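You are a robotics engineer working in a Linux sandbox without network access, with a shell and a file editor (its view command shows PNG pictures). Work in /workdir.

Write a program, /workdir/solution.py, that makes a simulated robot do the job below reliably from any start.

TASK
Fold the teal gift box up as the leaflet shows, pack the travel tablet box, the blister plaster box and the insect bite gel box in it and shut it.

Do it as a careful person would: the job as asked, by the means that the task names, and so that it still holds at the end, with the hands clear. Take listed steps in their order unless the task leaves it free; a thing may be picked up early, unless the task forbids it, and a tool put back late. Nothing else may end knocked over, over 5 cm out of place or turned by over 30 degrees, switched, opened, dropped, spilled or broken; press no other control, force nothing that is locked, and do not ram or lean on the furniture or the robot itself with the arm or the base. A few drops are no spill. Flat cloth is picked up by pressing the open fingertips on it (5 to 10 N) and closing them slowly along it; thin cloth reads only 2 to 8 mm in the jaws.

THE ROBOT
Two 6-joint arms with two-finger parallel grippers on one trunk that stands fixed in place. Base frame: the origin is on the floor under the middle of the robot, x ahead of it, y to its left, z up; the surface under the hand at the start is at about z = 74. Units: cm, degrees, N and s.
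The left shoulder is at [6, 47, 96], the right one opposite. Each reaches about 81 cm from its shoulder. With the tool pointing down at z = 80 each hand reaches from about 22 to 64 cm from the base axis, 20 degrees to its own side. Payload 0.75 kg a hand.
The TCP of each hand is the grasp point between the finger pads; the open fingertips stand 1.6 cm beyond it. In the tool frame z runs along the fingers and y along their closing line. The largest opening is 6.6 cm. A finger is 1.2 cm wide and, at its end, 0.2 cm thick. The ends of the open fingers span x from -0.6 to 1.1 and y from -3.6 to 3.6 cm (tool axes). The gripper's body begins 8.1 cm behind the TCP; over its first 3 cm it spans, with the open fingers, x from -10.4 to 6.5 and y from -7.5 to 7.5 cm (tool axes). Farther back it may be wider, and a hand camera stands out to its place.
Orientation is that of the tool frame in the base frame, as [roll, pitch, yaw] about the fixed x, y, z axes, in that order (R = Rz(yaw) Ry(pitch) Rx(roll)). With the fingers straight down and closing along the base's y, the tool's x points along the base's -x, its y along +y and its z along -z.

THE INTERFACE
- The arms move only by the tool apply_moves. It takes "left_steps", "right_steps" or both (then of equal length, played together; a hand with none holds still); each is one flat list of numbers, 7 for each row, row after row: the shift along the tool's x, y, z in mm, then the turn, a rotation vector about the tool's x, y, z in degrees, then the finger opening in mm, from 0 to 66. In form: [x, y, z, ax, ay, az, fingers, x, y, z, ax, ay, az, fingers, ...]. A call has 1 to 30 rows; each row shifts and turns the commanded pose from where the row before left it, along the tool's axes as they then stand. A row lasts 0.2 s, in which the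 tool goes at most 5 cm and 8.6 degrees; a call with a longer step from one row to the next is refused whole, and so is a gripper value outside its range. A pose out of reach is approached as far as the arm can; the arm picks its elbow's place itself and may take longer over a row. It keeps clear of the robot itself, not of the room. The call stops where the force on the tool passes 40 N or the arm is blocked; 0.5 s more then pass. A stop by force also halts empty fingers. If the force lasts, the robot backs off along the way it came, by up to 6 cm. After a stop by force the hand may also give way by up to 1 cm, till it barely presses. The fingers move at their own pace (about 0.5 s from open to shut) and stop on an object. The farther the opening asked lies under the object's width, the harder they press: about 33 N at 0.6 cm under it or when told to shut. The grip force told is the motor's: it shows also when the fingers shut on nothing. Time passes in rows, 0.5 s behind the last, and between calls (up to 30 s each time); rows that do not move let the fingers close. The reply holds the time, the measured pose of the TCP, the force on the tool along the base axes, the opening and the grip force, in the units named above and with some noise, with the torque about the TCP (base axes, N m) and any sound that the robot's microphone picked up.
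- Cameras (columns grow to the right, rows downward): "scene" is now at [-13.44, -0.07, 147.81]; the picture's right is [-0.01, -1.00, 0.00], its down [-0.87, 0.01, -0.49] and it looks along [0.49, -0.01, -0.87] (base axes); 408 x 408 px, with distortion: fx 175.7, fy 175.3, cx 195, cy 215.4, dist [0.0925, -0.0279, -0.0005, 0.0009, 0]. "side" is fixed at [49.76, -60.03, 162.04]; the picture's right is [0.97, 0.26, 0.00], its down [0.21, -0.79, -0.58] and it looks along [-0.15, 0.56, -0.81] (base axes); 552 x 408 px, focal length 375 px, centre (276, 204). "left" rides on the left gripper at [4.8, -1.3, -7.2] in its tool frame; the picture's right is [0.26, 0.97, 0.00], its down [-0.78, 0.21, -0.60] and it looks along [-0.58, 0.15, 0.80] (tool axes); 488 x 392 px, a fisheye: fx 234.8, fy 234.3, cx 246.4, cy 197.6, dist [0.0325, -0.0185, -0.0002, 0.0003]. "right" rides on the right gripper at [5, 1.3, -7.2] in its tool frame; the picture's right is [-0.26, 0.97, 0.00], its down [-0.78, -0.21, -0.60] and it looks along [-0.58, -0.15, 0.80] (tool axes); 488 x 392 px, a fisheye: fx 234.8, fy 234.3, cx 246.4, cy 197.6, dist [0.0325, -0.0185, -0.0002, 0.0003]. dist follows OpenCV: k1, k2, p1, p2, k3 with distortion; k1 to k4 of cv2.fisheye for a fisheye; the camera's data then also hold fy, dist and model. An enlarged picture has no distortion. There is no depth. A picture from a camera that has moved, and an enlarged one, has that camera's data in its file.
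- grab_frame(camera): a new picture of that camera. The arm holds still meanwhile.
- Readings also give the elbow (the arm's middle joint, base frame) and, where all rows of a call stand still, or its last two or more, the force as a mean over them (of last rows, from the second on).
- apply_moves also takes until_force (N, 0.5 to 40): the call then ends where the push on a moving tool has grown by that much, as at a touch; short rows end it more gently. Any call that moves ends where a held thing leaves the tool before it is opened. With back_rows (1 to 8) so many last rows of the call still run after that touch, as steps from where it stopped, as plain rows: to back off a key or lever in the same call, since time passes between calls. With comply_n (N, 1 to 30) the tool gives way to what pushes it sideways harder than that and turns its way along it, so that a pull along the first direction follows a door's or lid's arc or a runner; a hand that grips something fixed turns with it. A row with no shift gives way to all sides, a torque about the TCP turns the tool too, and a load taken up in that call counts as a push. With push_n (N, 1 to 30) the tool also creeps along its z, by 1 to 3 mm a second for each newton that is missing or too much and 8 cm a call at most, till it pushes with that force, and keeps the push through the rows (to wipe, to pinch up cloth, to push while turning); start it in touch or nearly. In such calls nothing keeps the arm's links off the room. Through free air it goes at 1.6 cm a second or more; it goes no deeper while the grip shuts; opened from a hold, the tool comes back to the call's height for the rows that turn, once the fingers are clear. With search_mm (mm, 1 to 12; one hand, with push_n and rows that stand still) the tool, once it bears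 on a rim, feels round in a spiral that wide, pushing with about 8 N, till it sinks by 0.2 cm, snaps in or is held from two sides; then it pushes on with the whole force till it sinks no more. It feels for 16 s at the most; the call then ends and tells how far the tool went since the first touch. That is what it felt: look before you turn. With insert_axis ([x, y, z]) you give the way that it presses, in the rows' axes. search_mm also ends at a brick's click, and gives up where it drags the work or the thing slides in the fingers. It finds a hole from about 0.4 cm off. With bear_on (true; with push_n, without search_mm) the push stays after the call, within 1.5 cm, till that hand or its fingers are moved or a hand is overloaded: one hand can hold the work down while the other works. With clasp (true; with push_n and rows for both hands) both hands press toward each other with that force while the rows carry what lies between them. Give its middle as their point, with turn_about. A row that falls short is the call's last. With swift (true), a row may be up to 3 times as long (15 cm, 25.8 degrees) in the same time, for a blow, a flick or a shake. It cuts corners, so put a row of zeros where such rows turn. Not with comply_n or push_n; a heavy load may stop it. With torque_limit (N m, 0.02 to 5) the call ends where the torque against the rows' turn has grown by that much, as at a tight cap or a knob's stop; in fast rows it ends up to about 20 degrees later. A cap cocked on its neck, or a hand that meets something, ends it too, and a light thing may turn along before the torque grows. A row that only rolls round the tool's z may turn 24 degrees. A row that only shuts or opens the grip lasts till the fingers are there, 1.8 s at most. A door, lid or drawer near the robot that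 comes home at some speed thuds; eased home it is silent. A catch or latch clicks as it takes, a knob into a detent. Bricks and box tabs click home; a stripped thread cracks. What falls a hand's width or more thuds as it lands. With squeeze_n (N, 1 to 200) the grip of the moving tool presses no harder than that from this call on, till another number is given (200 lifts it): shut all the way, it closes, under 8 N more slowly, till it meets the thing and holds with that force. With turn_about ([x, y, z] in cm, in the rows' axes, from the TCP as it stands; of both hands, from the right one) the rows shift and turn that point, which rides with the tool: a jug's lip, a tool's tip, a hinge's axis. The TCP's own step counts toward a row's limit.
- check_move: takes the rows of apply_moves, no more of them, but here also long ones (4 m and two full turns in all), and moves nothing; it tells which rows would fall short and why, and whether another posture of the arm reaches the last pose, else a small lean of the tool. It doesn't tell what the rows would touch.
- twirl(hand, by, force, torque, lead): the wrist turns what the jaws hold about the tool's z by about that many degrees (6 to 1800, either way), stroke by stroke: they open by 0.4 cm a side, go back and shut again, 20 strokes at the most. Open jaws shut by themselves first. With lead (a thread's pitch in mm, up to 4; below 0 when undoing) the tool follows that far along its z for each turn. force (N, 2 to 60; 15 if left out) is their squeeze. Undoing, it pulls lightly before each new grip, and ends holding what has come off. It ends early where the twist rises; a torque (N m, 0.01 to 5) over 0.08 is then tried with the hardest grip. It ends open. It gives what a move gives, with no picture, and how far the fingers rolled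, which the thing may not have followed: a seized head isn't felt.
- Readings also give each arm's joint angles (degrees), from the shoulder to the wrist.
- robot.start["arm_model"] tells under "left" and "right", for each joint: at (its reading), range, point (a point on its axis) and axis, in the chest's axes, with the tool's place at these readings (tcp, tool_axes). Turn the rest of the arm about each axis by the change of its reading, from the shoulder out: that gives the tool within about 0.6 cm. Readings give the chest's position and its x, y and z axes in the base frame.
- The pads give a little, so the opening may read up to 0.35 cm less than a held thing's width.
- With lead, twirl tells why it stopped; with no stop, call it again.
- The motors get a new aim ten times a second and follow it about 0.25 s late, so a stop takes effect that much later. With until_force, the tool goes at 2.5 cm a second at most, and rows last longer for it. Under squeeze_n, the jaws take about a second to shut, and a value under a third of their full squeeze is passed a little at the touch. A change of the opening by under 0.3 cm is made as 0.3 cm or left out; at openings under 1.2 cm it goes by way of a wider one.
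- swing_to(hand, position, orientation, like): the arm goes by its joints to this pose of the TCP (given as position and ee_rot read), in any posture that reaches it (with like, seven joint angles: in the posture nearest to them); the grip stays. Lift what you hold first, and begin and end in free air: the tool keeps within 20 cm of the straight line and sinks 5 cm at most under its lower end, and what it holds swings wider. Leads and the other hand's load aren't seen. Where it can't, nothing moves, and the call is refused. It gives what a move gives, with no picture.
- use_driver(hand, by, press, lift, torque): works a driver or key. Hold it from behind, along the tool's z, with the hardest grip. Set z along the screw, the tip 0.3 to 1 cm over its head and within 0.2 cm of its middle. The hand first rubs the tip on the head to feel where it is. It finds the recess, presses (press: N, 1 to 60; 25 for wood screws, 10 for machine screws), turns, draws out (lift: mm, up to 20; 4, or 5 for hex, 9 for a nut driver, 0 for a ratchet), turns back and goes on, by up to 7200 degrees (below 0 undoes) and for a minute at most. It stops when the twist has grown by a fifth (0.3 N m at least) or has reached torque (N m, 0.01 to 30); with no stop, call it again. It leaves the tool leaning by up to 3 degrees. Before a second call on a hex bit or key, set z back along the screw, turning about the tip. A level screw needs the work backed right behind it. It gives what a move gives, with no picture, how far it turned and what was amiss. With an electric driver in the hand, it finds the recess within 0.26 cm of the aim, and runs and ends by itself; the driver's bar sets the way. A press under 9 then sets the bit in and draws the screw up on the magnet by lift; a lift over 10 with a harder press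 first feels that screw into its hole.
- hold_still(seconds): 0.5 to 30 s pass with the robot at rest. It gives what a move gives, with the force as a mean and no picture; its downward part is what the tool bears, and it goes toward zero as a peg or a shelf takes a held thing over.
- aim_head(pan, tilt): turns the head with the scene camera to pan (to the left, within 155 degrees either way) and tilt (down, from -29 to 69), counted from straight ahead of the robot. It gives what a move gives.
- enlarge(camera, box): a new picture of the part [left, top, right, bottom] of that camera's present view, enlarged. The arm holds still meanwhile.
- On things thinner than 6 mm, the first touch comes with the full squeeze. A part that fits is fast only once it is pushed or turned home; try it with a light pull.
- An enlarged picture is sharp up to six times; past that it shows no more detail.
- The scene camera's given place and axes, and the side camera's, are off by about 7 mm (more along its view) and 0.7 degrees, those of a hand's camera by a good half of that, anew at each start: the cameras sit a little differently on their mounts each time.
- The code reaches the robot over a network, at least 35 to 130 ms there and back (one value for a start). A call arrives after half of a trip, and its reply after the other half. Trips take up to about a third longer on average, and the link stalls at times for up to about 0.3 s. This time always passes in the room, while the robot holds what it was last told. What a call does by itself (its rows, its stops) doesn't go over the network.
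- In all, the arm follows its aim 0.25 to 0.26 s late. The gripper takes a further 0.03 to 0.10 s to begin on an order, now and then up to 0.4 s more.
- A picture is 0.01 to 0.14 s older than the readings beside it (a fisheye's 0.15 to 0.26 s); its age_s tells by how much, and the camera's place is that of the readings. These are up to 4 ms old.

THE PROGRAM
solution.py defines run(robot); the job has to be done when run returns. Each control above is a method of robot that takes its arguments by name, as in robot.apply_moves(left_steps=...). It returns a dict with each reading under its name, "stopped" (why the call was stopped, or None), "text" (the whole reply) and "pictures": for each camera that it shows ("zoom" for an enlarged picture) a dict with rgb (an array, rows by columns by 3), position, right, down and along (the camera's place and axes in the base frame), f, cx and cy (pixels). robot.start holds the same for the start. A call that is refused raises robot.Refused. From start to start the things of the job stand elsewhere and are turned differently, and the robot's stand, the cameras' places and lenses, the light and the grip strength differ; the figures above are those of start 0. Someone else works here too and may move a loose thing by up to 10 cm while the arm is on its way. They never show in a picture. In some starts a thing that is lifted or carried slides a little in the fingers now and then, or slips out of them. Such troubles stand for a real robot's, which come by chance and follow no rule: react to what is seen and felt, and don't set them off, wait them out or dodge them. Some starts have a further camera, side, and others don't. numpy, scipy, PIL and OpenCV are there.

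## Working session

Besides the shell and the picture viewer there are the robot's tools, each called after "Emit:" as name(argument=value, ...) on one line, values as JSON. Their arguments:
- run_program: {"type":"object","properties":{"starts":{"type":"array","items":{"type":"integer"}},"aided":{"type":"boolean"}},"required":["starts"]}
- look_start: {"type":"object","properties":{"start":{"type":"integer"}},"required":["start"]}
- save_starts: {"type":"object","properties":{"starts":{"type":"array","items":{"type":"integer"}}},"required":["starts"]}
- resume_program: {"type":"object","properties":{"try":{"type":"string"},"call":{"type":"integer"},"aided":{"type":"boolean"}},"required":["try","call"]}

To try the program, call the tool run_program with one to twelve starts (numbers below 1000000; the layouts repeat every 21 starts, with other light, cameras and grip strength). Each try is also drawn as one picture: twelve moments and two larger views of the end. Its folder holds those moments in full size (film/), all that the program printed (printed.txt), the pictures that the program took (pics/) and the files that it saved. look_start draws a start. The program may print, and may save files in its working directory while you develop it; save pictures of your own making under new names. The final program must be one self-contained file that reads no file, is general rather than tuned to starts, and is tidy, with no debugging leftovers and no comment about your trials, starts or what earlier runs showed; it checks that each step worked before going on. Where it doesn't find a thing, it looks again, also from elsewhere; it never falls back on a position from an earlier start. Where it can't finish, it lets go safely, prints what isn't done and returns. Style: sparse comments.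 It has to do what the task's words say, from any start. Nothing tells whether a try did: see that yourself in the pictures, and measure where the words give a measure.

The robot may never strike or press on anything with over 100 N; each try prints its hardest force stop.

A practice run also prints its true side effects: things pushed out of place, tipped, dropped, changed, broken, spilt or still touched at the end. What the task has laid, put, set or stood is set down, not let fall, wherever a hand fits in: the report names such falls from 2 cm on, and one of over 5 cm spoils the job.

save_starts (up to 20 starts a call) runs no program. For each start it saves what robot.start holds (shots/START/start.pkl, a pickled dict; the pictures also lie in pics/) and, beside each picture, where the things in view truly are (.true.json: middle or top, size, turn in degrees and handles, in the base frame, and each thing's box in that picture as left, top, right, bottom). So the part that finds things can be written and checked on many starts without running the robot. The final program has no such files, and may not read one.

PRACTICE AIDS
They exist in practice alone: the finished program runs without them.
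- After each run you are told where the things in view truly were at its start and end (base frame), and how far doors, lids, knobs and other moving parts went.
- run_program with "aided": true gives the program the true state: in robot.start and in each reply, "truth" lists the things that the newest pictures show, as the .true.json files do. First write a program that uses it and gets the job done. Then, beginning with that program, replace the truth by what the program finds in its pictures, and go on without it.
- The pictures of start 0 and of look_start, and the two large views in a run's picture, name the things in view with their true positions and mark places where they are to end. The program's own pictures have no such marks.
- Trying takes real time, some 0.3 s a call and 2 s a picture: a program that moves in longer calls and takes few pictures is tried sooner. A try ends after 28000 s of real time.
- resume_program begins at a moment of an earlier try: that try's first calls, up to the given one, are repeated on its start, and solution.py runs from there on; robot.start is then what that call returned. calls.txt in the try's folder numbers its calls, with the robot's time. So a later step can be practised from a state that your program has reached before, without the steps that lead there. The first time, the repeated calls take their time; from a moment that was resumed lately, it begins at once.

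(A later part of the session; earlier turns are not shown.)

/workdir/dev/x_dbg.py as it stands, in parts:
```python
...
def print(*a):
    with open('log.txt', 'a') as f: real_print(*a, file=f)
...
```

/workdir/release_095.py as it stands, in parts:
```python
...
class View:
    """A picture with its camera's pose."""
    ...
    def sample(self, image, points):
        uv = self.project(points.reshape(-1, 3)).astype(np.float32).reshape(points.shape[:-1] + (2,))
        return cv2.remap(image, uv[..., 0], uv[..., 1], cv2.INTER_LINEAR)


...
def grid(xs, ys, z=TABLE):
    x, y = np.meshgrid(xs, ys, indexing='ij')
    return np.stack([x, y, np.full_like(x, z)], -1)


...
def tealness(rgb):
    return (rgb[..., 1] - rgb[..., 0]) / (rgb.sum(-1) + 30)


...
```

```bash
cd /workdir && sed -n 1010,1600p solution.py
```

```text
    def tip(self, pose, finger):
        """Where a fingertip is in that pose."""
        across = pose.R[:, 1] * np.sign(pose.R[:, 1] @ self.out)
        point = pose.tip + finger * across * (pose.width / 2 + 0.07) - self.origin
        return vec(point @ self.out, point[2] - 0.49 * abs(sin(self.lean)))

    def span(self, inner, outer, force):
        """Puts both fingertips at given points."""
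        gap = np.asarray(outer) - inner
        return self.pose(inner, atan2(gap[1], gap[0]), np.linalg.norm(gap) - 0.14, -1, force)


def on_wall(wall, roll, radius):
    """A point on the inner wall's back, seen from the front crease."""
    return (polar(4.8, wall) + polar(0.7, wall + np.clip(roll - 22, 0, 90)) + polar(radius, wall + roll)
            + polar(0.2, wall + roll - 90) + [0, 0.15])


def leaning(arm, tip, tilt, width=0.0):
    radial = unit((tip - arm.shoulder) * [1, 1, 0])
    return Pose(tip + Z * 0.49 * sin(tilt), tool_frame(radial * sin(tilt) - Z * cos(tilt), -radial), width)


def track(arm, points, margin=6):
    """The most upright poses in which the arm reaches all those points, or None."""
    for tilt in range(5, 51, 5):
        poses = [leaning(arm, point, tilt) for point in points]
        if all(arm.reaches(pose, margin) for pose in poses):
            return poses


class Folder:
    """The moves that work the card."""

    def clear(self, *arms, height=11):
        self.rig.move({a: [a.aim.moved(force=0 * Z),
                           a.aim.moved(Z * max(0, TABLE + height - a.aim.tip[2]), force=0 * Z)] for a in arms})

    def park(self, *arms, shift=0):
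        arms = [a for a in arms if a.aim is not a.park or np.any(shift)]
        if arms:
            self.clear(*arms)
            self.rig.travel(*[(a, a.park.moved(shift) if np.any(shift) else a.park) for a in arms])

    def hover(self, arm, pose, height):
        self.clear(arm, height=height)
        self.rig.travel((arm, within_reach(arm, pose.moved(Z * max(0, TABLE + height - pose.tip[2]), force=0 * Z), 2)))

    def approach(self, arm, pose, height=11, above=1.2):
        self.hover(arm, pose, height)
        if not self.held():
            self.confirm()
        self.rig.go(arm, pose.moved(Z * above, force=0 * Z), learn=True)
        self.rig.settle(arm)

    def held(self):
        return any(a.aim.force.any() for a in self.rig.arms.values())

    def rub(self, tracks, press):
        """Presses shut fingertips on something and slides it along."""
        rig = self.rig
        rig.move({a: [t[0].moved(Z)] for a, t in tracks.items()}, learn=True)
        rig.move({a: [t[0], t[0].moved(force=-press * Z)] for a, t in tracks.items()}, 0.4)
        rig.move({a: [p.moved(force=press * (0.45 * unit(p.tip - q.tip + 1e-6) - Z)) for q, p in zip(t, t[1:])]
                  for a, t in tracks.items()}, 0.8)
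        rig.move({a: [a.pose().moved(force=-4 * Z), a.pose().moved(Z)] for a in tracks}, 0.5)

    def drag(self, goal):
        """Slides the flat blank, with both hands where it has to turn."""
        start = self.box
        stages = [start.placed(start.c + 1.1 * t * (goal.c - start.c), start.yaw + 1.3 * t * wrap(goal.yaw - start.yaw))
                  for t in np.linspace(0, 1, 6)]

        def first(arm, spots):
            ways = ([box.at(u, v, CARD) for box in stages] for u, v in spots)
            return next(filter(None, (track(arm, w) for w in ways if min(p[0] for p in w) > self.table.edge + 2.5)), None)

        tracks = {self.front: first(self.front, [(u, v) for v in (-10, -5) for u in (0, 5, -5)]),
                  self.back: first(self.back, [(u, v) for v in (19, 23, 15) for u in (0, 5, -5)])}
        if not all(tracks.values()):
            stages = [start.placed(box.c + t * X * 2, start.yaw) for t, box in zip(np.linspace(0, 1, 6), stages)]
            arm = min(tracks, key=lambda a: np.linalg.norm(a.shoulder - start.c))
            tracks = {arm: first(arm, [(u, v) for v in (3, -3) for u in (0, -5)])}
            if not tracks[arm]:
                raise Failed('the blank is out of reach')
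        self.rig.travel(*[(a, t[0].moved(5 * Z)) for a, t in tracks.items()])
        self.confirm(1.0)
        self.rub(tracks, 14)
        self.box = stages[4]

    def holding(self, arm, v, lean):
        side = 1 if arm is self.back else -1
        R = tool_frame(self.box.dir(0, -side * sin(lean), -cos(lean)), self.box.dir(1, 0, 0))
        return Pose(self.box.at(0, v, CARD + 0.1), R, 0)

    def hold(self, arm, v, lean):
        pose = self.holding(arm, v, lean)
        self.approach(arm, pose)
        self.rig.go(arm, pose, pose.moved(force=-27 * Z), step=0.6)

    def slide(self, arm, centre):
        """Moves the box along with the hand that holds it."""
        shift = centre - self.box.c
        force = -12 * Z + 4 * unit(shift)
        self.rig.go(arm, arm.aim.moved(force=force), arm.aim.moved(shift, force=force),
                    arm.aim.moved(shift, force=-25 * Z), step=0.8)
        self.box = self.box.placed(centre, self.box.yaw)

    def swivel(self, arm, v, turn):
        """Turns the box about the hand that holds it."""
        pivot, spot = self.holder.pose().tip * [1, 1, 0], self.box.at(0, v, CARD)
        poses = track(arm, [pivot + rot(Z * (turn + np.sign(turn)) * t) @ (spot - pivot) for t in np.linspace(0, 1, 4)])
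        if poses:
            self.hover(arm, poses[0], 9)
            firm = self.holder.aim.moved((self.holder.pose().tip - self.holder.aim.tip) * [1, 1, 0])
            self.rig.go(self.holder, firm.moved(force=-9 * Z), step=0.6)
            self.rub({arm: poses}, 16)
            self.rig.go(self.holder, firm, step=0.6)
            self.park(arm)

    def side_crease(self, side, v, lean, camera=-1):
        return Crease(self.box, (8.65 * side, v), (side, 0), (0, 1), lean, camera)

    def front_crease(self, v=-7.65, lean=4):
        return Crease(self.box, (0, v), (0, -1), (1, 0), lean, 1)

    def back_crease(self, v=7.65, lean=0):
        return Crease(self.box, (0, v), (0, 1), (1, 0), lean, 1)

    def prise(self, arm, crease, length, top, bite=0.0, rest=0.0):
        """One tip presses inside a flat crease, the other squeezes the panel's edge and lifts it; returns how far."""
        rig, bite, ahead = self.rig, bite + 0.07 * (self.attempt % 4), np.interp(rest, [2, 10], [0, 20])
        down = crease.pose((length + 0.5, 0), -3, min(6.55, length + 2.4), 1)
        self.approach(arm, down)
        rig.go(arm, down, down.moved(force=-6 * Z), step=0.4)
        level = crease.tip(arm.pose(), -1)[1] - 0.1

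        def spanning(angle, gap, slide=0.0):
            edge = polar(length, angle) + [outer - length - gap, level - 0.2]
            ease = np.interp(np.linalg.norm(arm.force), [29, 36], [0, 0.25]) * (angle > 24)
            pose = crease.span((inner + slide, level), edge, (-10, -24) if slide else (-4, -16))
            return pose.moved(crease.out * (ease - bite) * (slide > 0), width=pose.width - 0.6 * slide)

        inner, outer = (crease.tip(arm.pose(), finger)[0] for finger in (-1, 1))
        for gap in (0, 0.4, 0.4, 0.4, 0.4):
            rig.go(arm, *[spanning(0, gap)] * 2, step=0.6, squeeze_n=16)
            before, (inner, outer) = outer, (crease.tip(arm.pose(), finger)[0] for finger in (-1, 1))
            if gap and (arm.grip > 5 or before - outer < 0.12):
                break
        lifted, slide = 0, np.clip(-0.3 - 0.6 * inner, 0.35, 0.6)
        for angles in ((0, 0, 1, 3, 6, 9, 12), (15, 18, 21), (24, (top - ahead) * 0.85), (top - ahead,)):
            rig.go(arm, *[spanning(a, 0.55, slide) for a in angles], step=0.6, squeeze_n=16)
            if arm.grip < 2:
                break
            lifted = angles[-1] + ahead
        loose = arm.aim = arm.pose().moved(width=arm.width + 0.4, force=-12 * Z)
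        rig.go(arm, loose, loose.moved(0.3 * Z, force=0 * Z), loose.moved(Z + 0.5 * crease.out, force=0 * Z),
               step=0.9, squeeze_n=200)
        return lifted

    def feel(self, arm, way, force, reach):
        """Creeps that way until the hand bears on something; returns how far it went."""
        start, gone = arm.aim, 0
        for _ in range(6):
            self.rig.go(arm, *[start.moved(way * (gone + 0.12), force=way * force)] * 2, step=0.5)
            before, gone = gone, (arm.pose().tip - start.tip) @ way
            if gone - before < 0.12 or gone > reach:
                break
        return gone

    def push_side(self, arm, side, rest, top=156):
        """Swings a side that stands ajar over with the outer finger, so far that it springs back to upright."""
        rig, crease = self.rig, self.side_crease(side, 3.6, 28 if side < 0 else 16)
        under = np.clip(4.8 * sin(rest) - 0.2, 0.3, 1.1)

        def arc(angle, force, off=0.0):
            if angle < 75:
                point = polar(4.8, angle) - polar(np.interp(angle, [rest, 75], [under, 1.15]), 75)
            else:
                point = polar(np.interp(angle, [90, 135], [3.65, 4]), angle) + polar(0.15, angle - 90)
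            return crease.pose(point + [off + 0.07, 0.05], np.interp(angle, [90, 150], [-8, -3]), 6, 1,
                               polar(force, max(angle, 50) + 90))

        self.approach(arm, arc(rest, 0, 1.3), above=1.5)
        rig.go(arm, arc(rest, 0, 1.3), arc(rest, 0, 0.3), step=0.5, learn=True)
        off = np.clip(0.3 - self.feel(arm, -crease.out, 6, 0.8), -0.5, 0.4)
        rig.go(arm, *[arc(a, np.interp(a, [30, 60, 135], [7, 6, 9]), off * min(1, 2 - a / 75))
                      for a in np.linspace(rest, 135, 19)[1:]], step=0.6)
        for force in (11, 15, 19, 23, 26, 28):
            tip = crease.tip(arm.pose(), 1)
            angle = atan2(tip[1] - 0.35, tip[0]) % 360
            if angle > top:
                break
            aim = crease.pose(tip + polar(0.25, angle + 100), -3, 6, 1, polar(force, max(angle + 105, 255)))
            rig.go(arm, aim, aim, step=0.5)
        else:
            rig.bear_down(arm, 27)
        rig.go(arm, *[arc(a, 0).moved(Z * (top - a) / 30) for a in np.linspace(top - 5, 65, 5)], step=1.2)

    def sweep_ear(self, arm, side, end):
        """Sweeps an ear round with one fingertip, low down so as not to tip the side over."""
        box, top = self.box, 182 if end > 0 else 177 - 2 * side
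        wall, start = min(box.angles['side', side], 90), min(box.angles['ear', side, end], 60) - 22
        R = tool_frame(box.dir(0, -end * sin(22), -cos(22)), box.dir(0, -end, 0))

        def arc(angle, lift=0.0):
            height = np.interp(angle, [60, 135], [1.5, 3.3])
            gap = np.interp(angle, [-40, 0, 45, 90, 135, 170], [0.5, 0.15, 0.45, 0.6, 0.85, 0.85])
            width = np.interp(angle, [-50, 0], [5.2, 3.0])
            along, inward = polar(4.0, angle) + polar(gap, angle - 90)
            u = 8.65 + (height + (angle > 100)) * cos(wall) - inward - width / 2 - 0.07
            return Pose(box.at(side * u, end * (7.3 + along), height + 0.2 + lift), R, width)

        self.approach(arm, arc(start), above=0.3)
        self.rig.go(arm, *[arc(a) for a in np.linspace(start, top, 15)], step=0.8)
        self.box = box.bent({('ear', side, end): 90})
        self.rig.go(arm, *[arc(a, (top - a) / 40) for a in np.linspace(top, 95, 4)], step=1.2)

    def nudge(self, arm, side):
        """Sets a side upright again."""
        crease = self.side_crease(side, -3, -25, 1)
        beside = crease.pose((2.4, 3.6), 8, 4.5, 1)
        self.approach(arm, beside, above=0.3)
        self.rig.go(arm, beside, crease.pose((-0.1, 3.6), 8, 4.5, 1, (-3, 0)), step=0.5)
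        self.rig.go(arm, crease.pose((1.0, 3.6), 8, 4.5, 1), step=0.3)
        self.box = self.box.bent({('side', side): 86})

    def roll_front(self, arm):
        """Raises the front wall and curls the inner wall over the ears."""
        rig, crease, angles = self.rig, self.front_crease(), self.box.angles
        wall, roll = max(angles['front'], 0), angles['top'] + angles['inner']

        def under(wall, roll, depth, force):
            point = on_wall(wall, roll, 4.5) - polar(depth, 78) - [0.15, 0]
            return crease.pose(np.maximum(point, [-9, 0.1]), -38, 0, -1, polar(force, 150))

        def behind(wall, roll, radius, width, force):
            return crease.pose(on_wall(wall, roll, radius), -38, width, -1, polar(force, wall + roll + 80))

        def astride(roll, lift=0.0):
            radius, height, force = (np.interp(roll, [70, 100, 128, 150, 156], values) for values in (
                (1.8, 1.8, 2.2, 3.8, 3.85), (4.2, 3, 2.6, 1.85, 1.55), (9, 11, 11, 6, 5)))
            return crease.span(on_wall(89, roll, radius) + [0, lift], (0.25, height), (0, 0 if lift else -force))

        def outside(wall, off, tilt):
            return crease.pose(polar(4.8, wall) - polar(1.1, max(wall, 75)) + [0.2 + off, 0], tilt, 6.6, 1, (-4, 0))

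        rise = [behind(a, max(b, roll), *rest) for a, b, *rest in (
            (70, 32, 2.0, 6.2, 3), (90, 28, 1.6, 6.2, 5), (90, 50, 1.7, 6.2, 10), (90, 70, 1.8, 5.5, 12),
            (89, 88, 1.8, 4.2, 12))]
        if roll > 72:
            self.approach(arm, outside(wall, 1.3, -8))
            rig.go(arm, outside(wall, 1.3, -8), *[outside(a, 0, -8) for a in np.linspace(wall, 89, 5)],
                   outside(89, 0, np.interp(roll, [70, 120], [-46, -25])), step=0.6)
            rise = [astride(min(roll, 100), 0.8), astride(min(roll, 100))]
        elif wall > 30:
            self.approach(arm, behind(wall, roll, 2.0, 5, 0).moved(1.5 * crease.out + 0.5 * Z), above=0.6)
        else:
            start = under(wall, roll, 0.9, 0)
            self.approach(arm, start.moved(1.2 * crease.out), above=0.6)
            rig.go(arm, start.moved(1.2 * crease.out), start.moved(0.3 * crease.out), step=0.5, learn=True)
            self.feel(arm, -crease.out, 5, 0.6)
            lift = [under(max(a, wall), b, depth, 3) for a, b, depth in ((5, 22, 0.8), (15, 33, 1.0), (28, 45, 1.4))
                    if a + b > wall + roll]
            rig.go(arm, *lift, behind(50, 38, 2.8, 3, 3), *rise, astride(100), step=0.6)
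            # This first stroke levers the ears into the inner wall's way; easing off lets them spring back.
            rig.go(arm, *[pose.moved(force=0 * Z) for pose in rise[::-1]], step=1.0)
        self.box = self.box.bent({'front': 52, 'top': 40, 'inner': 30})
        inward = -crease.out * min(0.15 + 0.1 * self.attempt, 0.4)
        rig.go(arm, *rise, astride(105).moved(inward), astride(119).moved(inward), step=0.5)
        if crease.tip(arm.pose(), -1)[1] > 4.45 or crease.tip(arm.pose(), 1)[0] > 1.1:
            raise Stopped('the inner wall sticks on the ears')
        rig.go(arm, *[astride(a) for a in (128, 139, 150, 156)], step=0.4)

    def straddle_front(self, arm):
        pose = self.front_crease().pose((1, 1.5), 0, 4.4, 1)
        self.approach(arm, pose, above=4.5)
        self.rig.go(arm, pose, step=0.8)

    def seat_front(self, arm):
        """Squeezes the rolled wall and rocks the hand, to lift the tabs over the base and then into their slots."""
< truncated lines 283-287 >
...       rig.go(arm, *[arm.aim.moved(-min(excess, 0.7) * Z)] * 2, step=0.4)
        height = 1.3 - np.clip(arm.pose().tip[2] - arm.aim.tip[2], -0.2, 0.3)

        def rock(tilt, force):
            pose = crease.pose((0.15, height), tilt, np.clip(arm.width - 0.4, 1, 2), 1, (0, -force))
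            rig.go(arm, pose.moved(width=0), step=0.4)
            return arm.width

        if not any(0.6 < rock(tilt, 2) < 1.3 for tilt in (2, -4, -9, -14, -19)):
            raise Stopped('the inner wall does not come upright')
        for tilt, force in ((-8, 2), (0, 10), (7, 20), (13, 22)):
            rock(tilt, force)
            if tilt > 2 and 'click' in rig.heard:
                break
        rig.go(arm, *[arm.pose().moved(width=3.5)] * 2)
        self.box = self.box.bent(ROLLED)

    def lean_on_front(self, arm, v, lean):
        """Bears on the rolled wall with the fingertips across it, so that they cannot wedge in a crease."""
        pose = Crease(self.box, (0, v), (1, 0), (0, 1), lean, -1).pose((0, 5.15), 0, 6, 0)
        self.approach(arm, pose)
        self.rig.go(arm, pose, pose.moved(force=-22 * Z), step=0.4)

    def press_ridge(self, arm):
        """Presses the tabs home."""
        self.lean_on_front(arm, -7.1, 0)
        self.rig.bear_down(arm, 27)

    def expect_card(self, arm):
        if not 0.08 < arm.width < 1.3:
            raise Stopped('the card is not in the jaws')

    def swing_back(self, arm):
        """Takes the flap, draws the back wall up by it and lowers it again to where it will rest."""
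        rig, start = self.rig, self.box.angles['back']
        flap = np.clip(self.box.angles['flap'], 17 if start < 8 else -15, 70)

        def pinch(slope, width, pull=0):
            tilt = min(max(flap, 42) - 90 + slope, 18)
            point = polar(19.12, slope) + polar(2.2, tilt + 90 if slope > start else slope + flap) + [0, 0.15]
            crease = self.back_crease(lean=np.interp(slope, [35, 88], [0, 30]))
            return crease.pose(point, tilt, width, 0, polar(pull, slope + 20))

        ready = pinch(start, 2.2 if flap < 35 and start < 8 else 4)
        self.approach(arm, ready.moved(-3 * ready.R[:, 2]), above=0.3)
        rig.go(arm, ready, *[pinch(start, 0)] * 3, step=0.5)
        self.expect_card(arm)
        rig.go(arm, *[pinch(a, 0, 9) for a in np.linspace(start + 4, 87, 10)], step=1.2)
        rig.go(arm, *[pinch(a, 0, 3) for a in np.linspace(87, 36, 7)], step=1.5)
        self.let_go(arm)

    def let_go(self, arm):
        loose = arm.aim.moved(width=2.2, force=0 * Z)
        self.rig.go(arm, loose, loose, loose.moved(-4 * loose.R[:, 2]))

    def at_wing(self, side, raised, point, turn, width):
        """A hand that points down the lid from its end; the point is (outward, off the lid) from the wing's crease."""
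        R, p = self.box.bent({'back': self.box.angles['back'] + raised}).frames()['lid']
        return Pose(R @ vec(side * (8.2 + point[0]), 22.9, point[1]) + p,
                    tool_frame(-R @ Y, R @ vec(side * cos(turn), 0, sin(turn))), width)

    def come_along(self, arm, pose):
        ready = pose.moved(-4 * pose.R[:, 2])
        self.hover(arm, pose.moved(-9 * pose.R[:, 2]), 12)
        self.rig.go(arm, ready, learn=True)
        self.rig.settle(arm)
        self.rig.go(arm, pose, step=0.8, learn=True)

    def twist_wing(self, arm, side):
        """Pinches a wing's end and turns it up about its crease."""
        rig, rest, lift = self.rig, self.box.angles['wing', side], max(0, 37 - self.box.angles['back'])

        def pinch(angle, width):
            return self.at_wing(side, lift * min((angle - rest) / 40, 1), polar(3.0, angle), angle, width)

        self.come_along(arm, pinch(rest, 5))
        rig.go(arm, *[pinch(rest, 0)] * 4, step=0.5)
        self.expect_card(arm)
        self.box = self.box.bent({('wing', side): 25})
        rig.go(arm, *[pinch(a, 0) for a in np.linspace(rest, 122, 10)])
        self.expect_card(arm)
        self.box = self.box.bent({('wing', side): 63})
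        loose = self.at_wing(side, 0, polar(3.2, 65), 65, 2.5)
        rig.go(arm, *[pinch(a, 0) for a in (110, 95, 80, 65)], pinch(65, 2.5), loose,
               loose.moved(-9 * loose.R[:, 2] + 4 * Z))

    def crimp_wing(self, arm, side):
        """Squeezes a raised wing flat on to the lid, with one finger under the lid."""
        rig, rest = self.rig, self.box.angles['wing', side]

        def span(under, over, raised):
            gap = over - under
            return self.at_wing(side, raised, (under + over) / 2, atan2(gap[1], gap[0]) + 90, np.linalg.norm(gap))

        def folded(angle):
            under = vec(np.interp(angle, [60, 90, 130], [-2.2, -4.2, -3.4]), -0.15)
            return span(under, polar(np.interp(angle, [90, 150], [3.9, 3.5]), angle) + polar(0.2, angle - 90), 4)

        edge = polar(3.9, rest)
        under, over = vec(edge[0] - 4.2, -0.15), edge + [1.1, 0]
        self.come_along(arm, span(under, over, -4))
        rig.go(arm, span(under, over, 4), *[folded(a) for a in (rest, 90, 105, 120, 140, 160)],
               *[folded(172).moved(width=0)] * 3, step=0.8)
        if 0.36 < arm.width < 1.3:
            self.box = self.box.bent({('wing', side): 97})
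        loose = span(vec(-1.5, -1), vec(0.2, 5.3), 0)
        rig.go(arm, folded(130), folded(100).moved(width=5.8), loose, loose.moved(-9 * loose.R[:, 2]), step=1.2)

    def twist_flap(self, arm):
        """Pinches the flap and bends it a little past square, so that it keeps some spring to hold the lid."""
        rig, slope, rest = self.rig, self.box.angles['back'], self.box.angles['flap']

        def pinch(angle, width, lead=0):
            wall = slope - np.interp(angle, [50, 100], [0, slope - 20])
            point = polar(19.12, wall) + polar(1.9, wall + angle) + [0, 0.15]
            return self.back_crease().pose(point, wall + angle + lead - 90, width, 0)

        self.come_along(arm, pinch(rest, 5))
        rig.go(arm, *[pinch(rest, 0)] * 4, step=0.5)
        self.expect_card(arm)
        rig.go(arm, *[pinch(a, 0, 8) for a in np.linspace(rest, 99, 8)])
        rig.go(arm, *[pinch(a, 0) for a in (90, 70, 50)])
        self.let_go(arm)

    def on_lid(self, wall, force=0, off=0.0):
        """The pose of a shut hand against the lid's end."""
        point = polar(19.12, wall) + [off, 0.15] + polar(0.15, wall - 45) - polar(1.8, np.clip(wall, 78, 90))
        return self.back_crease().pose(np.maximum(point, [-99, 0.3]), -38, 0, -1, polar(force, 168))

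    def over_back(self, lid, force=0, backing=0):
        """One fingertip on the lid, the other behind the back wall."""
        inner = vec(0, 4.95) + polar(4.6, 90 + lid) + polar(0.15, lid)
        outer = vec(np.interp(lid, [45, 58], [1.1, 0.15]), np.interp(lid, [45, 58], [4.8, 4.1]))
        if lid < 45:
            outer = inner + polar(np.interp(lid, [0, 45], [3, 5.6]), -38)
        return self.back_crease().span(inner, outer, polar(force, 180 + min(lid + 15, 90)) - [backing, 0])

    def lower_lid(self):
        """Raises the back wall and brings the lid over until its wings are inside."""
        rig, arm = self.rig, self.back
        wall, lid = self.box.angles['back'], self.box.angles['lid']

        def behind(angle, off, force):
            return self.back_crease().pose(polar(4.2, angle) + polar(0.2, angle - 90) + [off, 0],
                                           max(angle - 134, -66), 5, 1, polar(force, angle + 90))

        if wall + lid < 86:
            self.hover(arm, self.on_lid(wall + lid - 4, 0, 4.5), 16)
            rig.go(arm, self.on_lid(wall + lid - 4, 0, 4.5), self.on_lid(wall + lid - 4, 0, 1.5))
            rig.go(arm, *[self.on_lid(a, 3) for a in np.linspace(wall + lid, 90, 7)], step=1.2)
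            rig.go(arm, self.over_back(0, 5), step=1.2)
            rig.go(arm, *[self.over_back(a, 5) for a in (20, 40, 50)], step=0.7)
        else:
            self.hover(arm, behind(wall, 5, 0), 11)
            rig.go(arm, behind(wall, 5, 0), behind(wall, 2, 0))
            rig.go(arm, *[behind(a, 0, 5) for a in np.linspace(wall, 90, 5)], step=0.6)
        rig.go(arm, self.over_back(58, 3, 2), step=0.7)

    def tuck_flap(self):
        """Straddles the lid's end, bends the flap in and takes the lid down, while the other hand backs the box up."""
        rig, front, back = self.rig, self.front, self.back
        crease = self.front_crease(lean=15)

        def astride(slope, flap, force):
            corner = vec(-15.3 - miss, 4.95) + polar(14.32, slope)
            inner = corner - polar(2.5, slope) + polar(0.15, slope + 90)
            outer = corner + polar(2.9, slope - flap) + polar(0.2, slope - flap + 90)
            return crease.span(inner, outer, polar(force, slope - flap - 90) + polar(2, slope - 90))

        miss = 0
        first = astride(27, 36, 0)
        loose = front.aim.moved(force=0 * Z)
        rig.go(front, loose, loose.moved(0.3 * Z), loose.moved(crease.out + 0.6 * Z), step=0.6)
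        rig.go(front, loose.moved(6 * crease.out + 1.5 * Z), first.moved(7 * crease.out + 4 * Z),
               first.moved(-crease.out + 4 * Z))
        rig.go(front, first, step=0.6)
        for slope, flap, force in ((26, 60, 2), (24, 80, 5), (22, 95, 7), (20, 103, 8), (18, 103, 8), (13.5, 103, 8)):
            rig.move({front: [astride(slope, flap, force)], back: [self.over_back(58, 0, 1 + 0.8 * force)]}, 0.4)
            lag = (crease.tip(front.pose(), 1) - crease.tip(front.aim, 1))[0]
            lag += (self.back_crease().tip(back.pose(), 1) - self.back_crease().tip(back.aim, 1))[0]
            miss = np.clip(0.3 * miss + 0.7 * lag, -0.8, 0.8)

        def sunk(height, tilt, force):
            return crease.pose((-3.8 - miss, height), tilt, 3.4, -1, (0, -force))

        rig.move({front: [sunk(6.6, -19, 4)], back: [self.over_back(58, 0, 3)]}, 0.4)
        rig.go(front, sunk(5.9, -6, 6), step=0.4)
        rig.go(back, back.aim.moved(force=0 * Z), back.aim.moved(Z - crease.out, force=0 * Z), step=0.4)

    def press_rim(self):
        """Presses the lid's edge down and feels whether it has come flush with the front wall."""
        arm, crease = self.front, self.front_crease()
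        pose = crease.pose((-0.6, 5.05), 0, 1.8, 1)
        self.approach(arm, pose, above=2.5)
        for force, limit in ((5, 6.4), (26, 5.6)):
            self.rig.go(arm, pose.moved(force=-force * Z), step=0.4)
            height = crease.tip(arm.pose(), 1)[1]
            if height > limit:
                raise Stopped('the lid does not go down')
            if height < 5.2:
                break
        self.flush = True


# ---------------------------------------------------------------- moves on the cartons

LEAN = 22


def gripping(point, axis, lean, width):
    """Jaws across a carton that lies along that axis, the hand leaning back toward the axis."""
    return Pose(point + Z * (0.55 + 0.49 * abs(sin(lean))), tool_frame(-Z * cos(lean) - axis * sin(lean), axis), width)


def graspable(arm, point, axis, lean):
    pose = gripping(point, axis, lean, 6.6)
    return arm.reaches(pose, 3) and arm.reaches(pose.moved(7 * Z), 3)


class Packer:
    """The moves that shift the cartons."""

    def nearer_arm(self, carton):
        return min(self.rig.arms.values(), key=lambda a: np.linalg.norm(a.shoulder - carton.c))

    def grasp(self, arm, carton, leans):
        axes = sorted((carton.axis, -carton.axis), key=lambda a: a @ (carton.c - arm.shoulder))
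        return next(((a, lean) for lean in leans for a in axes if graspable(arm, carton.c, a, lean)), None)

    def draw_in(self, arm, carton):
        """Slides a carton to an easier reach with a fingertip on its top."""
        top = carton.c + Z * carton.size[2]
        way = (arm.shoulder - top) * [1, 1, 0]
        way *= np.clip(np.linalg.norm(way) - 52, -8, 12) / np.linalg.norm(way)
        strokes = (track(arm, [top + 0.6 * unit(way) + t * way for t in np.linspace(0, share, 4)], margin)
                   for margin in (6, 2) for share in (1, 0.6, 0.3))
        poses = next(filter(None, strokes), None)
        if not poses:
            raise Failed('the %s is out of reach' % carton.name)
        self.hover(arm, poses[0].moved(width=6.6), 8)
        self.confirm_carton(arm, carton)
        self.rub({arm: poses}, 7)

    def pick(self, arm, carton, axis, lean):
        rig = self.rig
        for limit in (6, 2):
            self.hover(arm, gripping(carton.c, axis, lean, 6.6), 8)
            if self.confirm_carton(arm, carton, limit) < 2:
                break
        width = carton.size[1] + 1.4 if np.linalg.norm(carton.c - self.box.c) < 8 else 6.6
        pose = gripping(carton.c, carton.axis * np.sign(carton.axis @ axis), lean, width)
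        rig.go(arm, pose.moved(2.5 * Z), learn=True)
        rig.settle(arm)
        rig.go(arm, pose, step=0.6, learn=True)
        for _ in range(5):
            before = arm.width
            rig.go(arm, *[pose.moved(width=0)] * 3, step=0.5, squeeze_n=10)
            if before - arm.width < 0.1:
                break
        self.check_grip(arm, carton)
        self.carrying = arm, pose

    def check_grip(self, arm, carton):
        if not 1.2 < arm.width < carton.size[1] + 0.4:
            self.carrying = None
            raise Stopped('the %s is not in the jaws' % carton.name)

    def set_down(self, arm, pose):
        rig, pose = self.rig, pose.moved(width=0)
        rig.go(arm, pose, pose.moved(force=-2 * Z), step=0.6)
        self.carrying = None
        loose = pose.moved(width=arm.width + 0.7)
        rig.go(arm, loose, loose, loose, loose.moved(2.5 * Z), step=0.6, squeeze_n=200)

    def put(self, arm, carton, point, axis, lean, height):
        rig, pose = self.rig, gripping(point, axis, lean, 0)
        self.hover(arm, pose, height)
        self.check_grip(arm, carton)
        rig.go(arm, pose.moved(2.5 * Z), learn=True)
        rig.settle(arm)
        self.check_grip(arm, carton)
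        carton.c, carton.axis = point, axis
        self.set_down(arm, pose)

    def spread(self, arm):
        """Pushes two packed cartons apart with both fingertips, which also squares them."""
        def between(u):
            return Crease(self.box, (u, 0.3), (0, -1), (1, 0), 12, 1).pose((0, 0.9), 0, 5, 0)

        self.approach(arm, between(self.gap), above=2.5)
        self.rig.go(arm, *map(between, (self.gap, -1.55, -1.55, 1.85, 1.85, 0)), step=0.5)

    def draw_off(self, arm, side):
        """Slides a packed carton inward with one fingertip while the other holds the side wall back."""
        crease = self.side_crease(side, 0.3, -25, 1)

        def opened(reach, press):
            return crease.span((-reach, 2.05), (-1.3, 2.6), (0, -press))

        self.approach(arm, opened(2.9, 0), above=4)
        self.rig.go(arm, opened(2.9, 0), opened(2.9, 8), step=0.5)
        self.rig.go(arm, *[opened(reach, 8) for reach in np.linspace(2.9, 4.9, 6)], step=0.5)


# ---------------------------------------------------------------- the job
```

```bash
cd /workdir && cat > dev/cast.py <<'E'
import numpy as np, glob, json, sys, cv2
from PIL import Image
sys.path.insert(0,'/workdir')
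import release_095 as S
def load(f):
    d=json.load(open(f[:-4]+'.json')); d['rgb']=np.array(Image.open(f).convert('RGB')); return d
def colour(view):
    top=view.sample(view.rgb,S.grid(np.arange(36,62,0.5),np.arange(-48,48,0.5))).reshape(-1,3)
    top=top[top.sum(1)>0.6*np.percentile(top.sum(1),90)]
    t=S.tealness(top)
    sel=np.abs(t-np.percentile(t,20))<0.03
    return np.median(top[sel],0), sel.mean(), len(top)
if __name__=='__main__':
  for cam in ('scene','left','right','side'):
    seen=set(); out=[]
    for f in sorted(glob.glob(f'runs/*/pics/000_{cam}.png')+glob.glob(f'shots/*/pics/000_{cam}.png')):
        n=f.split('/')[1].split('start')[-1]
        if n in seen or not n.isdigit(): continue
        seen.add(n)
        c,share,k=colour(S.View(load(f)))
        out.append((c[0]/c[1],c[2]/c[1],n,c.round(),round(share,2),k))
    a=np.log([o[:2] for o in out]); m=np.median(a,0)
    print(cam,len(out),np.exp(m),1.48*np.median(np.abs(a-m),0),'min share',min(o[4] for o in out),'min n',min(o[5] for o in out),'G',min(o[3][1] for o in out),max(o[3][1] for o in out))
    for i in np.argsort(-np.linalg.norm(a-m,axis=1))[:7]: print('  ',np.round(out[i][:2],3),*out[i][2:])
E
python3 dev/cast.py
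```

```text
scene 135 [1.0794504 0.8579334] [0.03104158 0.03235376] min share 0.5 min n 5964 G 146.0 244.0
   [0.806 1.011] 4218 [177. 219. 222.] 0.52 9879
   [1.205 0.775] 4221 [206. 171. 132.] 0.7 9575
   [1.191 0.777] 1055 [215. 180. 140.] 0.65 9012
   [1.131 0.78 ] 1032 [195. 173. 135.] 0.59 8952
   [1.143 0.787] 1012 [205. 180. 141.] 0.68 7413
   [1.144 0.795] 14 [222. 194. 154.] 0.58 8961
   [1.144 0.798] 2101 [168. 146. 117.] 0.67 6836
left 135 [1.0702521 0.8641056] [0.02932008 0.03465162] min share 0.43 min n 3417 G 127.0 242.0
   [1.229 0.747] 1054 [255. 207. 155.] 0.5 5642
   [0.906 0.927] 1047 [156. 172. 159.] 0.46 6621
   [1.139 0.775] 1048 [169. 149. 115.] 0.66 6429
   [1.123 0.775] 1032 [225. 201. 156.] 0.52 5745
   [1.121 0.775] 1037 [191. 171. 132.] 0.44 3417
   [1.17  0.819] 4200 [203. 174. 142.] 0.68 6079
   [1.048 0.949] 3 [231. 220. 209.] 0.48 6498
right 135 [1.0734766 0.868795 ] [0.02970623 0.03435193] min share 0.29 min n 3787 G 142.0 254.0
   [1.119 0.789] 4205 [207. 185. 146.] 0.59 6808
   [1.102 0.789] 1048 [185. 168. 132.] 0.5 5861
   [1.117 0.795] 1032 [223. 200. 159.] 0.46 5521
   [1.036 0.948] 2111 [219. 211. 200.] 0.57 6751
   [1.11  0.802] 4221 [195. 176. 141.] 0.65 6465
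   [1.126 0.811] 1020 [242. 215. 174.] 0.67 6858
   [1.14  0.821] 1014 [213. 187. 153.] 0.6 5873
side 135 [1.0791157 0.8587116] [0.03003917 0.03444974] min share 0.43 min n 4712 G 148.0 250.0
   [1.151 0.772] 1037 [199. 173. 133.] 0.68 7260
   [1.024 0.945] 4201 [204. 199. 188.] 0.75 8695
   [0.999 0.918] 1006 [202. 202. 186.] 0.62 8363
   [0.996 0.913] 5 [173. 174. 159.] 0.64 8330
   [0.999 0.896] 1044 [217. 217. 195.] 0.52 9382
   [1.101 0.79 ] 1048 [218. 198. 157.] 0.77 7084
   [1.055 0.928] 1009 [209. 198. 184.] 0.7 9528
```

```bash
cd /workdir && grep -n "View(" dev/c_*.py dev/d_*.py dev/e_job.py dev/x_*.py; cat dev/c_find.py; cat dev/e2.py; sed -n 1,101p dev/x_dbg.py; ls shots/1047 shots/1047/pics; head -c 900 shots/1047/pics/000_scene.true.json
```

```text
dev/c_eyes.py:21:            view = self.whole = View(self.rig.look('scene'))
dev/c_eyes.py:27:            view = View(self.rig.enlarge('scene', np.r_[middle - half, middle + half]))
dev/c_eyes.py:32:        view = View(self.rig.look(arm.name))
dev/c_eyes.py:105:            yield View(self.rig.look('side')), None
dev/c_eyes.py:140:            view = View(self.rig.look(arm.name))
dev/c_eyes.py:152:        self.table = Table(View(rig.last['pictures']['scene']))
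dev/d_job0.py:21:                v = View(rig.look(arm.name)); ct = camera_in_tool(v, arm.reading); f = fit_flat(v, P, N)
dev/x_dbg.py:38:    v = View(pics[camera]); uv = v.project(np.array([point]))[0]
# ---------------------------------------------------------------- finding things on the table

def grid(xs, ys, z=TABLE):
    x, y = np.meshgrid(xs, ys, indexing='ij')
    return np.stack([x, y, np.full_like(x, z)], -1)


def is_teal(rgb):
    total = rgb.sum(-1) + 1
    return ((rgb[..., 1] - rgb[..., 0]) / total > 0.08) & (total > 90)


def largest(mask):
    count, labels, stats, _ = cv2.connectedComponentsWithStats(mask.astype(np.uint8))
    return labels == 1 + stats[1:, 4].argmax() if count > 1 else mask


class Table:
    """The table's colour, its near edge and the bare part of its top."""
    STEP = 0.5

    def __init__(self, view):
        self.xs, self.ys = np.arange(15, 85, self.STEP), np.arange(-80, 80, self.STEP)
        points = grid(self.xs, self.ys)
        top = view.sample(view.rgb, points)
        middle = (np.abs(points[..., 0] - 48) < 11) & (np.abs(points[..., 1]) < 45)
        self.colour = np.median(top[middle & ~is_teal(top) & (top.sum(-1) > 0.6 * np.percentile(top[middle].sum(-1), 80))], 0)
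        ratio = np.log((top + 3) / (self.colour + 3))
        shade = ratio.mean(-1)
        bare = (np.abs(ratio - shade[..., None]).max(-1) < 0.07) & (shade > -0.22)
        covered = cv2.dilate(is_teal(top).astype(np.uint8), np.ones((3, 3))) & (np.abs(points[..., 1]) < 45)
        self.top = largest(cv2.morphologyEx(bare | covered, cv2.MORPH_OPEN, np.ones((5, 5))))
        columns = self.top[:, np.abs(self.ys) < 40]
        self.edge = float(np.median(self.xs[columns.argmax(0)][columns.any(0)]))
        rows = self.top[(self.xs > self.edge + 3) & (self.xs < self.edge + 15)]
        self.ends = np.median(self.ys[rows.argmax(1)]), np.median(self.ys[::-1][rows[:, ::-1].argmax(1)])

    def bears(self, point, margin):
        return (point[0] > self.edge + margin) & (point[1] > self.ends[0] + margin) & (point[1] < self.ends[1] - margin)
def run(robot):
    run_from(Job(Counter(robot)), 'setup')
# ---- debugging helpers
import pickle, os, traceback
np.set_printoptions(precision=2, suppress=True, linewidth=200)
SHORT = {'back wall':'BW','lid':'LID','left back ear':'lbe','right back ear':'rbe','left front ear':'lfe','right front ear':'rfe','left lid wing':'lw','right lid wing':'rw','left side':'LS','right side':'RS','inner wall':'IW','wall top':'WT','front wall':'FW','lid flap':'FL'}
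SNAPS = []; KINDS = set()
real_print = print
def print(*a):
    with open('log.txt', 'a') as f: real_print(*a, file=f)
def truth(rig):
    return {t['name']: t for t in rig.last.get('truth') or []}
def true_box(rig):
    T = truth(rig); b = T['teal gift box']; c = np.array(b['centre']); c[2] = TABLE
    return c, b['yaw']
def fine_box(rig):
    c, yaw = fine_box0(rig); e = getattr(rig, 'err0', (0 * Z, 0)); return c - e[0], yaw - e[1]
def fine_box0(rig):
    T = truth(rig); c, yaw = true_box(rig)
    spots = {'right side': (8.65, 0), 'left side': (-8.65, 0), 'front wall': (0, -7.65), 'back wall': (0, 7.65)}
    A = angles(rig)
    if abs(A.get('FW', 9)) < 2: spots['wall top'] = (0, -12.45)
    if abs(A.get('BW', 9)) < 2: spots['lid'] = (0, 12.45)
    if abs(A.get('BW', 9)) < 2 and abs(A.get('LID', 9)) < 2: spots['lid flap'] = (0, 26.77)
    P = [((0, 0), c[:2])] + [(p, T['teal gift box ' + n]['pivot'][:2]) for n, p in spots.items() if 'teal gift box ' + n in T]
    a, b = (np.array([complex(*x[i]) for x in P]) for i in (0, 1))
    if len(P) < 3: return c, yaw
    r = ((b - b.mean()) * np.conj(a - a.mean())).sum(); r /= abs(r); m = b.mean() - r * a.mean()
    return vec(m.real, m.imag, TABLE), np.degrees(np.angle(r))
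def angles(rig):
    return {SHORT[n[14:]]: t['now'] for n, t in truth(rig).items() if 'now' in t}
def say(rig, tag, *arms, only=None):
    T = truth(rig); b = T.get('teal gift box')
    s = ' '.join(f'{k}={v:.0f}' for k, v in sorted(angles(rig).items()) if abs(v) > 0.7 and (only is None or k in only))
    e = ' '.join(f'{a.name[0]}err={a.pose().tip - a.aim.tip} F={a.force.round()} w={a.width}' for a in arms)
    snd = [l for l in rig.last['text'].split('\n') if 'sound' in l or 'click' in l or 'hear' in l]
    print(f"{tag:8s}", (*b['centre'], b['yaw'], b['tilt']) if b else '', s, e, *snd)
def snap(rig, tag, point, half=14, camera='side'):
    pics = rig.robot.start['pictures'] if not hasattr(rig, 'pics0') else rig.pics0
    v = View(pics[camera]); uv = v.project(np.array([point]))[0]
    r = half * v.pic['f'] / np.linalg.norm(point - v.p); h, w = v.rgb.shape[:2]
    box = [int(max(0, uv[0] - r * w / h)), int(max(0, uv[1] - r)), int(min(w, uv[0] + r * w / h)), int(min(h, uv[1] + r))]
    keep(tag, rig.take(rig.robot.enlarge(camera=camera, box=box))['pictures']['zoom']['rgb'])
def keep(tag, rgb):
    im = cv2.resize(np.ascontiguousarray(rgb[..., ::-1]).astype(np.uint8), (400, 320), interpolation=cv2.INTER_AREA)
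    im = (255 * (im / 255.) ** 0.8).astype(np.uint8)
    cv2.putText(im, tag, (4, 16), 0, 0.55, (0, 0, 255), 2); SNAPS.append(im)
    for s in range((len(SNAPS) - 1) // 12, (len(SNAPS) - 1) // 12 + 1):
        ims = SNAPS[s * 12:s * 12 + 12]; ims = ims + [im * 0] * (-len(ims) % 4)
        cv2.imwrite(f'sheet{s}.png', np.vstack([np.hstack(ims[i:i + 4]) for i in range(0, len(ims), 4)]))
class Counter:
    def __init__(s, robot): s.r = robot; s.n = 0; s.start = robot.start; s.Refused = robot.Refused
    def __getattr__(s, k):
        f = getattr(s.r, k)
        def g(**a):
            out = f(**a); s.n += 1
            for l in out['text'].split('\n'):
                key = re.sub(r'[-\d.]+', '', l)[:60]
                if key not in KINDS:
                    KINDS.add(key); open('kinds.txt', 'a').write(f'{s.n} {l[:300]}\n')
            return out
        return g
def save(name, job):
    rb = job.rig.robot; job.rig.robot = None; job.rig.pics0 = getattr(job.rig, 'pics0', rb.start['pictures'])
    import copyreg
    def plain(o):
        if isinstance(o, dict): return {k: plain(v) for k, v in o.items()}
        if isinstance(o, list): return [plain(v) for v in o]
        if type(o).__name__ in ('Job', 'Rig', 'Arm', 'Chain', 'Pose', 'Box', 'Carton', 'View', 'Table'):
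            if id(o) in seen: return ('__ref__', id(o))
            seen.add(id(o)); return ('__obj__', type(o).__name__, id(o), plain(o.__dict__))
        return o
    seen = set(); pickle.dump((plain(job), rb.n), open(name + '.pkl', 'wb')); job.rig.robot = rb
    print('CHECKPOINT', name, 'call', rb.n)
def load(path, robot):
    objs = {}
    def build(o):
        if isinstance(o, dict): return {k: build(v) for k, v in o.items()}
        if isinstance(o, list): return [build(v) for v in o]
        if isinstance(o, tuple) and len(o) and isinstance(o[0], str) and o[0] == '__ref__': return objs[o[1]]
        if isinstance(o, tuple) and len(o) and isinstance(o[0], str) and o[0] == '__obj__':
            x = objs[o[2]] = object.__new__(globals()[o[1]]); x.__dict__.update(build(o[3])); return x
        return o
    d, n = pickle.load(open('/workdir/runs/' + path + '.pkl', 'rb')); job = build(d)
    job.rig.robot = Counter(robot); job.rig.robot.n = n; job.rig.take(robot.start)
    return job
def tips(job, arm, crease):
    b = Box(*fine_box(job.rig)); p = arm.pose(); A = b.A @ job.box.A.T; o = A @ crease.out; y = p.R[:, 1] * np.sign(p.R[:, 1] @ o) * (p.width / 2 + 0.07)
    low = p.R[:, 0] * 0.49 * -np.sign(p.R[2, 0]); r = []
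    for s in (-1, 1):
        q = p.tip + low + s * y - (b.c + A @ (crease.origin - job.box.c)); r.append(f'({q @ o:.2f},{q[2]:.2f})')
    return ''.join(r) + f' w={p.width} g={job.rig.last[arm.name + "_gripper_force"]:.0f}'
def brief(job, tag, arm=None, crease=None):
    rig = job.rig; now = angles(rig); old = getattr(job, 'old', {}); job.old = {**old, **now}
    s = ' '.join(f'{k}={v:.0f}' for k, v in sorted(now.items()) if abs(v - old.get(k, 0)) > 0.6)
    if 'teal gift box' in truth(rig):
        c, yaw = fine_box(rig); d = job.box.A.T @ (c - job.box.c); t = truth(rig)['teal gift box']['tilt']
        s += f' box[{d[0]:.1f} {d[1]:.1f} {wrap(yaw - job.box.yaw):.1f}]' + (f' tilt {t}' if t else '')
        s = re.sub(r' box\[-?0.[012] -?0.[012] -?0.\d\]', '', s)
        if crease: s += ' ' + tips(job, arm, crease)
    if arm: s += f' F={arm.force.round().astype(int)}' + ('' if crease else f' e={job.box.A.T @ (arm.pose().tip - arm.aim.tip)}')
    snd = [l for l in rig.last['text'].split('\n') if 'sound' in l or 'click' in l or 'hear' in l]
    print(f'{tag:8s}', s, *snd)
shots/1047:
pics
start.pkl

shots/1047/pics:
000_left.json
000_left.png
000_left.true.json
000_right.json
000_right.png
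000_right.true.json
000_scene.json
000_scene.png
000_scene.true.json
000_side.json
000_side.png
000_side.true.json
{"time_s": 0.0, "things": [{"name": "teal gift box", "centre": [48.9, 2.5, 74.1], "size": [17.3, 15.3, 0.3], "yaw": 162.0, "tilt": 0, "foot_top_z": [74.0, 74.3], "box": [170, 188, 210, 221]}, {"name": "travel tablet box", "centre": [44.8, 34.1, 74.9], "size": [8.5, 4.0, 1.8], "yaw": 46.0, "tilt": 0, "foot_top_z": [74.0, 75.8], "box": [114, 200, 133, 217]}, {"name": "teal gift box inside", "top": [48.8, 2.3, 74.3], "size": [14.6, 11.6], "yaw": 162.0}, {"name": "blister plaster box", "centre": [40.8, 21.6, 74.8], "size": [9.0, 4.2, 1.7], "yaw": 18.0, "tilt": 0, "foot_top_z": [74.0, 75.7], "box": [143, 207, 156, 226]}, {"name": "insect bite gel box", "centre": [52.7, -42.9, 75.0], "size": [10.0, 3.0, 2.0], "yaw": -141.0, "tilt": 0, "foot_top_z": [74.0, 76.0], "box": [272, 188, 294, 205]}, {"name": "teal gift box right front ear", "centre": [41.6, 15.7, 74.1], "handles": [[42.7, 17.7, 74.1]]
```

Emit:
save_starts(starts=[5000,5001,5002,5003,5004,5005,5006,5007,5008,5009,5010,5011,5012,5013,5014,5015,5016,5017,5018,5019])

```text
shots/5000: start.pkl, pics/000_scene.true.json, pics/000_right.true.json, pics/000_left.true.json, pics/000_side.true.json
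shots/5001: start.pkl, pics/000_scene.true.json, pics/000_right.true.json, pics/000_left.true.json, pics/000_side.true.json
shots/5002: start.pkl, pics/000_scene.true.json, pics/000_right.true.json, pics/000_left.true.json, pics/000_side.true.json
shots/5003: start.pkl, pics/000_scene.true.json, pics/000_right.true.json, pics/000_left.true.json, pics/000_side.true.json
shots/5004: start.pkl, pics/000_scene.true.json, pics/000_right.true.json, pics/000_left.true.json, pics/000_side.true.json
shots/5005: start.pkl, pics/000_scene.true.json, pics/000_right.true.json, pics/000_left.true.json, pics/000_side.true.json
shots/5006: start.pkl, pics/000_scene.true.json, pics/000_right.true.json, pics/000_left.true.json, pics/000_side.true.json
shots/5007: start.pkl, pics/000_scene.true.json, pics/000_right.true.json, pics/000_left.true.json, pics/000_side.true.json
shots/5008: start.pkl, pics/000_scene.true.json, pics/000_right.true.json, pics/000_left.true.json, pics/000_side.true.json
shots/5009: start.pkl, pics/000_scene.true.json, pics/000_right.true.json, pics/000_left.true.json, pics/000_side.true.json
shots/5010: start.pkl, pics/000_scene.true.json, pics/000_right.true.json, pics/000_left.true.json, pics/000_side.true.json
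shots/5011: start.pkl, pics/000_scene.true.json, pics/000_right.true.json, pics/000_left.true.json, pics/000_side.true.json
shots/5012: start.pkl, pics/000_scene.true.json, pics/000_right.true.json, pics/000_left.true.json, pics/000_side.true.json
shots/5013: start.pkl, pics/000_scene.true.json, pics/000_right.true.json, pics/000_left.true.json, pics/000_side.true.json
shots/5014: start.pkl, pics/000_scene.true.json, pics/000_right.true.json, pics/000_left.true.json, pics/000_side.true.json
shots/5015: start.pkl, pics/000_scene.true.json, pics/000_right.true.json, pics/000_left.true.json, pics/000_side.true.json
shots/5016: start.pkl, pics/000_scene.true.json, pics/000_right.true.json, pics/000_left.true.json, pics/000_side.true.json
shots/5017: start.pkl, pics/000_scene.true.json, pics/000_right.true.json, pics/000_left.true.json, pics/000_side.true.json
shots/5018: start.pkl, pics/000_scene.true.json, pics/000_right.true.json, pics/000_left.true.json, pics/000_side.true.json
shots/5019: start.pkl, pics/000_scene.true.json, pics/000_right.true.json, pics/000_left.true.json, pics/000_side.true.json
```

Emit:
save_starts(starts=[5020,5021,5022,5023,5024,5025,5026,5027,5028,5029,5030,5031,5032,5033,5034,5035,5036,5037,5038,5039])

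```text
shots/5020: start.pkl, pics/000_scene.true.json, pics/000_right.true.json, pics/000_left.true.json, pics/000_side.true.json
shots/5021: start.pkl, pics/000_scene.true.json, pics/000_right.true.json, pics/000_left.true.json, pics/000_side.true.json
shots/5022: start.pkl, pics/000_scene.true.json, pics/000_right.true.json, pics/000_left.true.json, pics/000_side.true.json
shots/5023: start.pkl, pics/000_scene.true.json, pics/000_right.true.json, pics/000_left.true.json, pics/000_side.true.json
shots/5024: start.pkl, pics/000_scene.true.json, pics/000_right.true.json, pics/000_left.true.json, pics/000_side.true.json
shots/5025: start.pkl, pics/000_scene.true.json, pics/000_right.true.json, pics/000_left.true.json, pics/000_side.true.json
shots/5026: start.pkl, pics/000_scene.true.json, pics/000_right.true.json, pics/000_left.true.json, pics/000_side.true.json
shots/5027: start.pkl, pics/000_scene.true.json, pics/000_right.true.json, pics/000_left.true.json, pics/000_side.true.json
shots/5028: start.pkl, pics/000_scene.true.json, pics/000_right.true.json, pics/000_left.true.json, pics/000_side.true.json
shots/5029: start.pkl, pics/000_scene.true.json, pics/000_right.true.json, pics/000_left.true.json, pics/000_side.true.json
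shots/5030: start.pkl, pics/000_scene.true.json, pics/000_right.true.json, pics/000_left.true.json, pics/000_side.true.json
shots/5031: start.pkl, pics/000_scene.true.json, pics/000_right.true.json, pics/000_left.true.json, pics/000_side.true.json
shots/5032: start.pkl, pics/000_scene.true.json, pics/000_right.true.json, pics/000_left.true.json, pics/000_side.true.json
shots/5033: start.pkl, pics/000_scene.true.json, pics/000_right.true.json, pics/000_left.true.json, pics/000_side.true.json
shots/5034: start.pkl, pics/000_scene.true.json, pics/000_right.true.json, pics/000_left.true.json, pics/000_side.true.json
shots/5035: start.pkl, pics/000_scene.true.json, pics/000_right.true.json, pics/000_left.true.json, pics/000_side.true.json
shots/5036: start.pkl, pics/000_scene.true.json, pics/000_right.true.json, pics/000_left.true.json, pics/000_side.true.json
shots/5037: start.pkl, pics/000_scene.true.json, pics/000_right.true.json, pics/000_left.true.json, pics/000_side.true.json
shots/5038: start.pkl, pics/000_scene.true.json, pics/000_right.true.json, pics/000_left.true.json, pics/000_side.true.json
shots/5039: start.pkl, pics/000_scene.true.json, pics/000_right.true.json, pics/000_left.true.json, pics/000_side.true.json
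```

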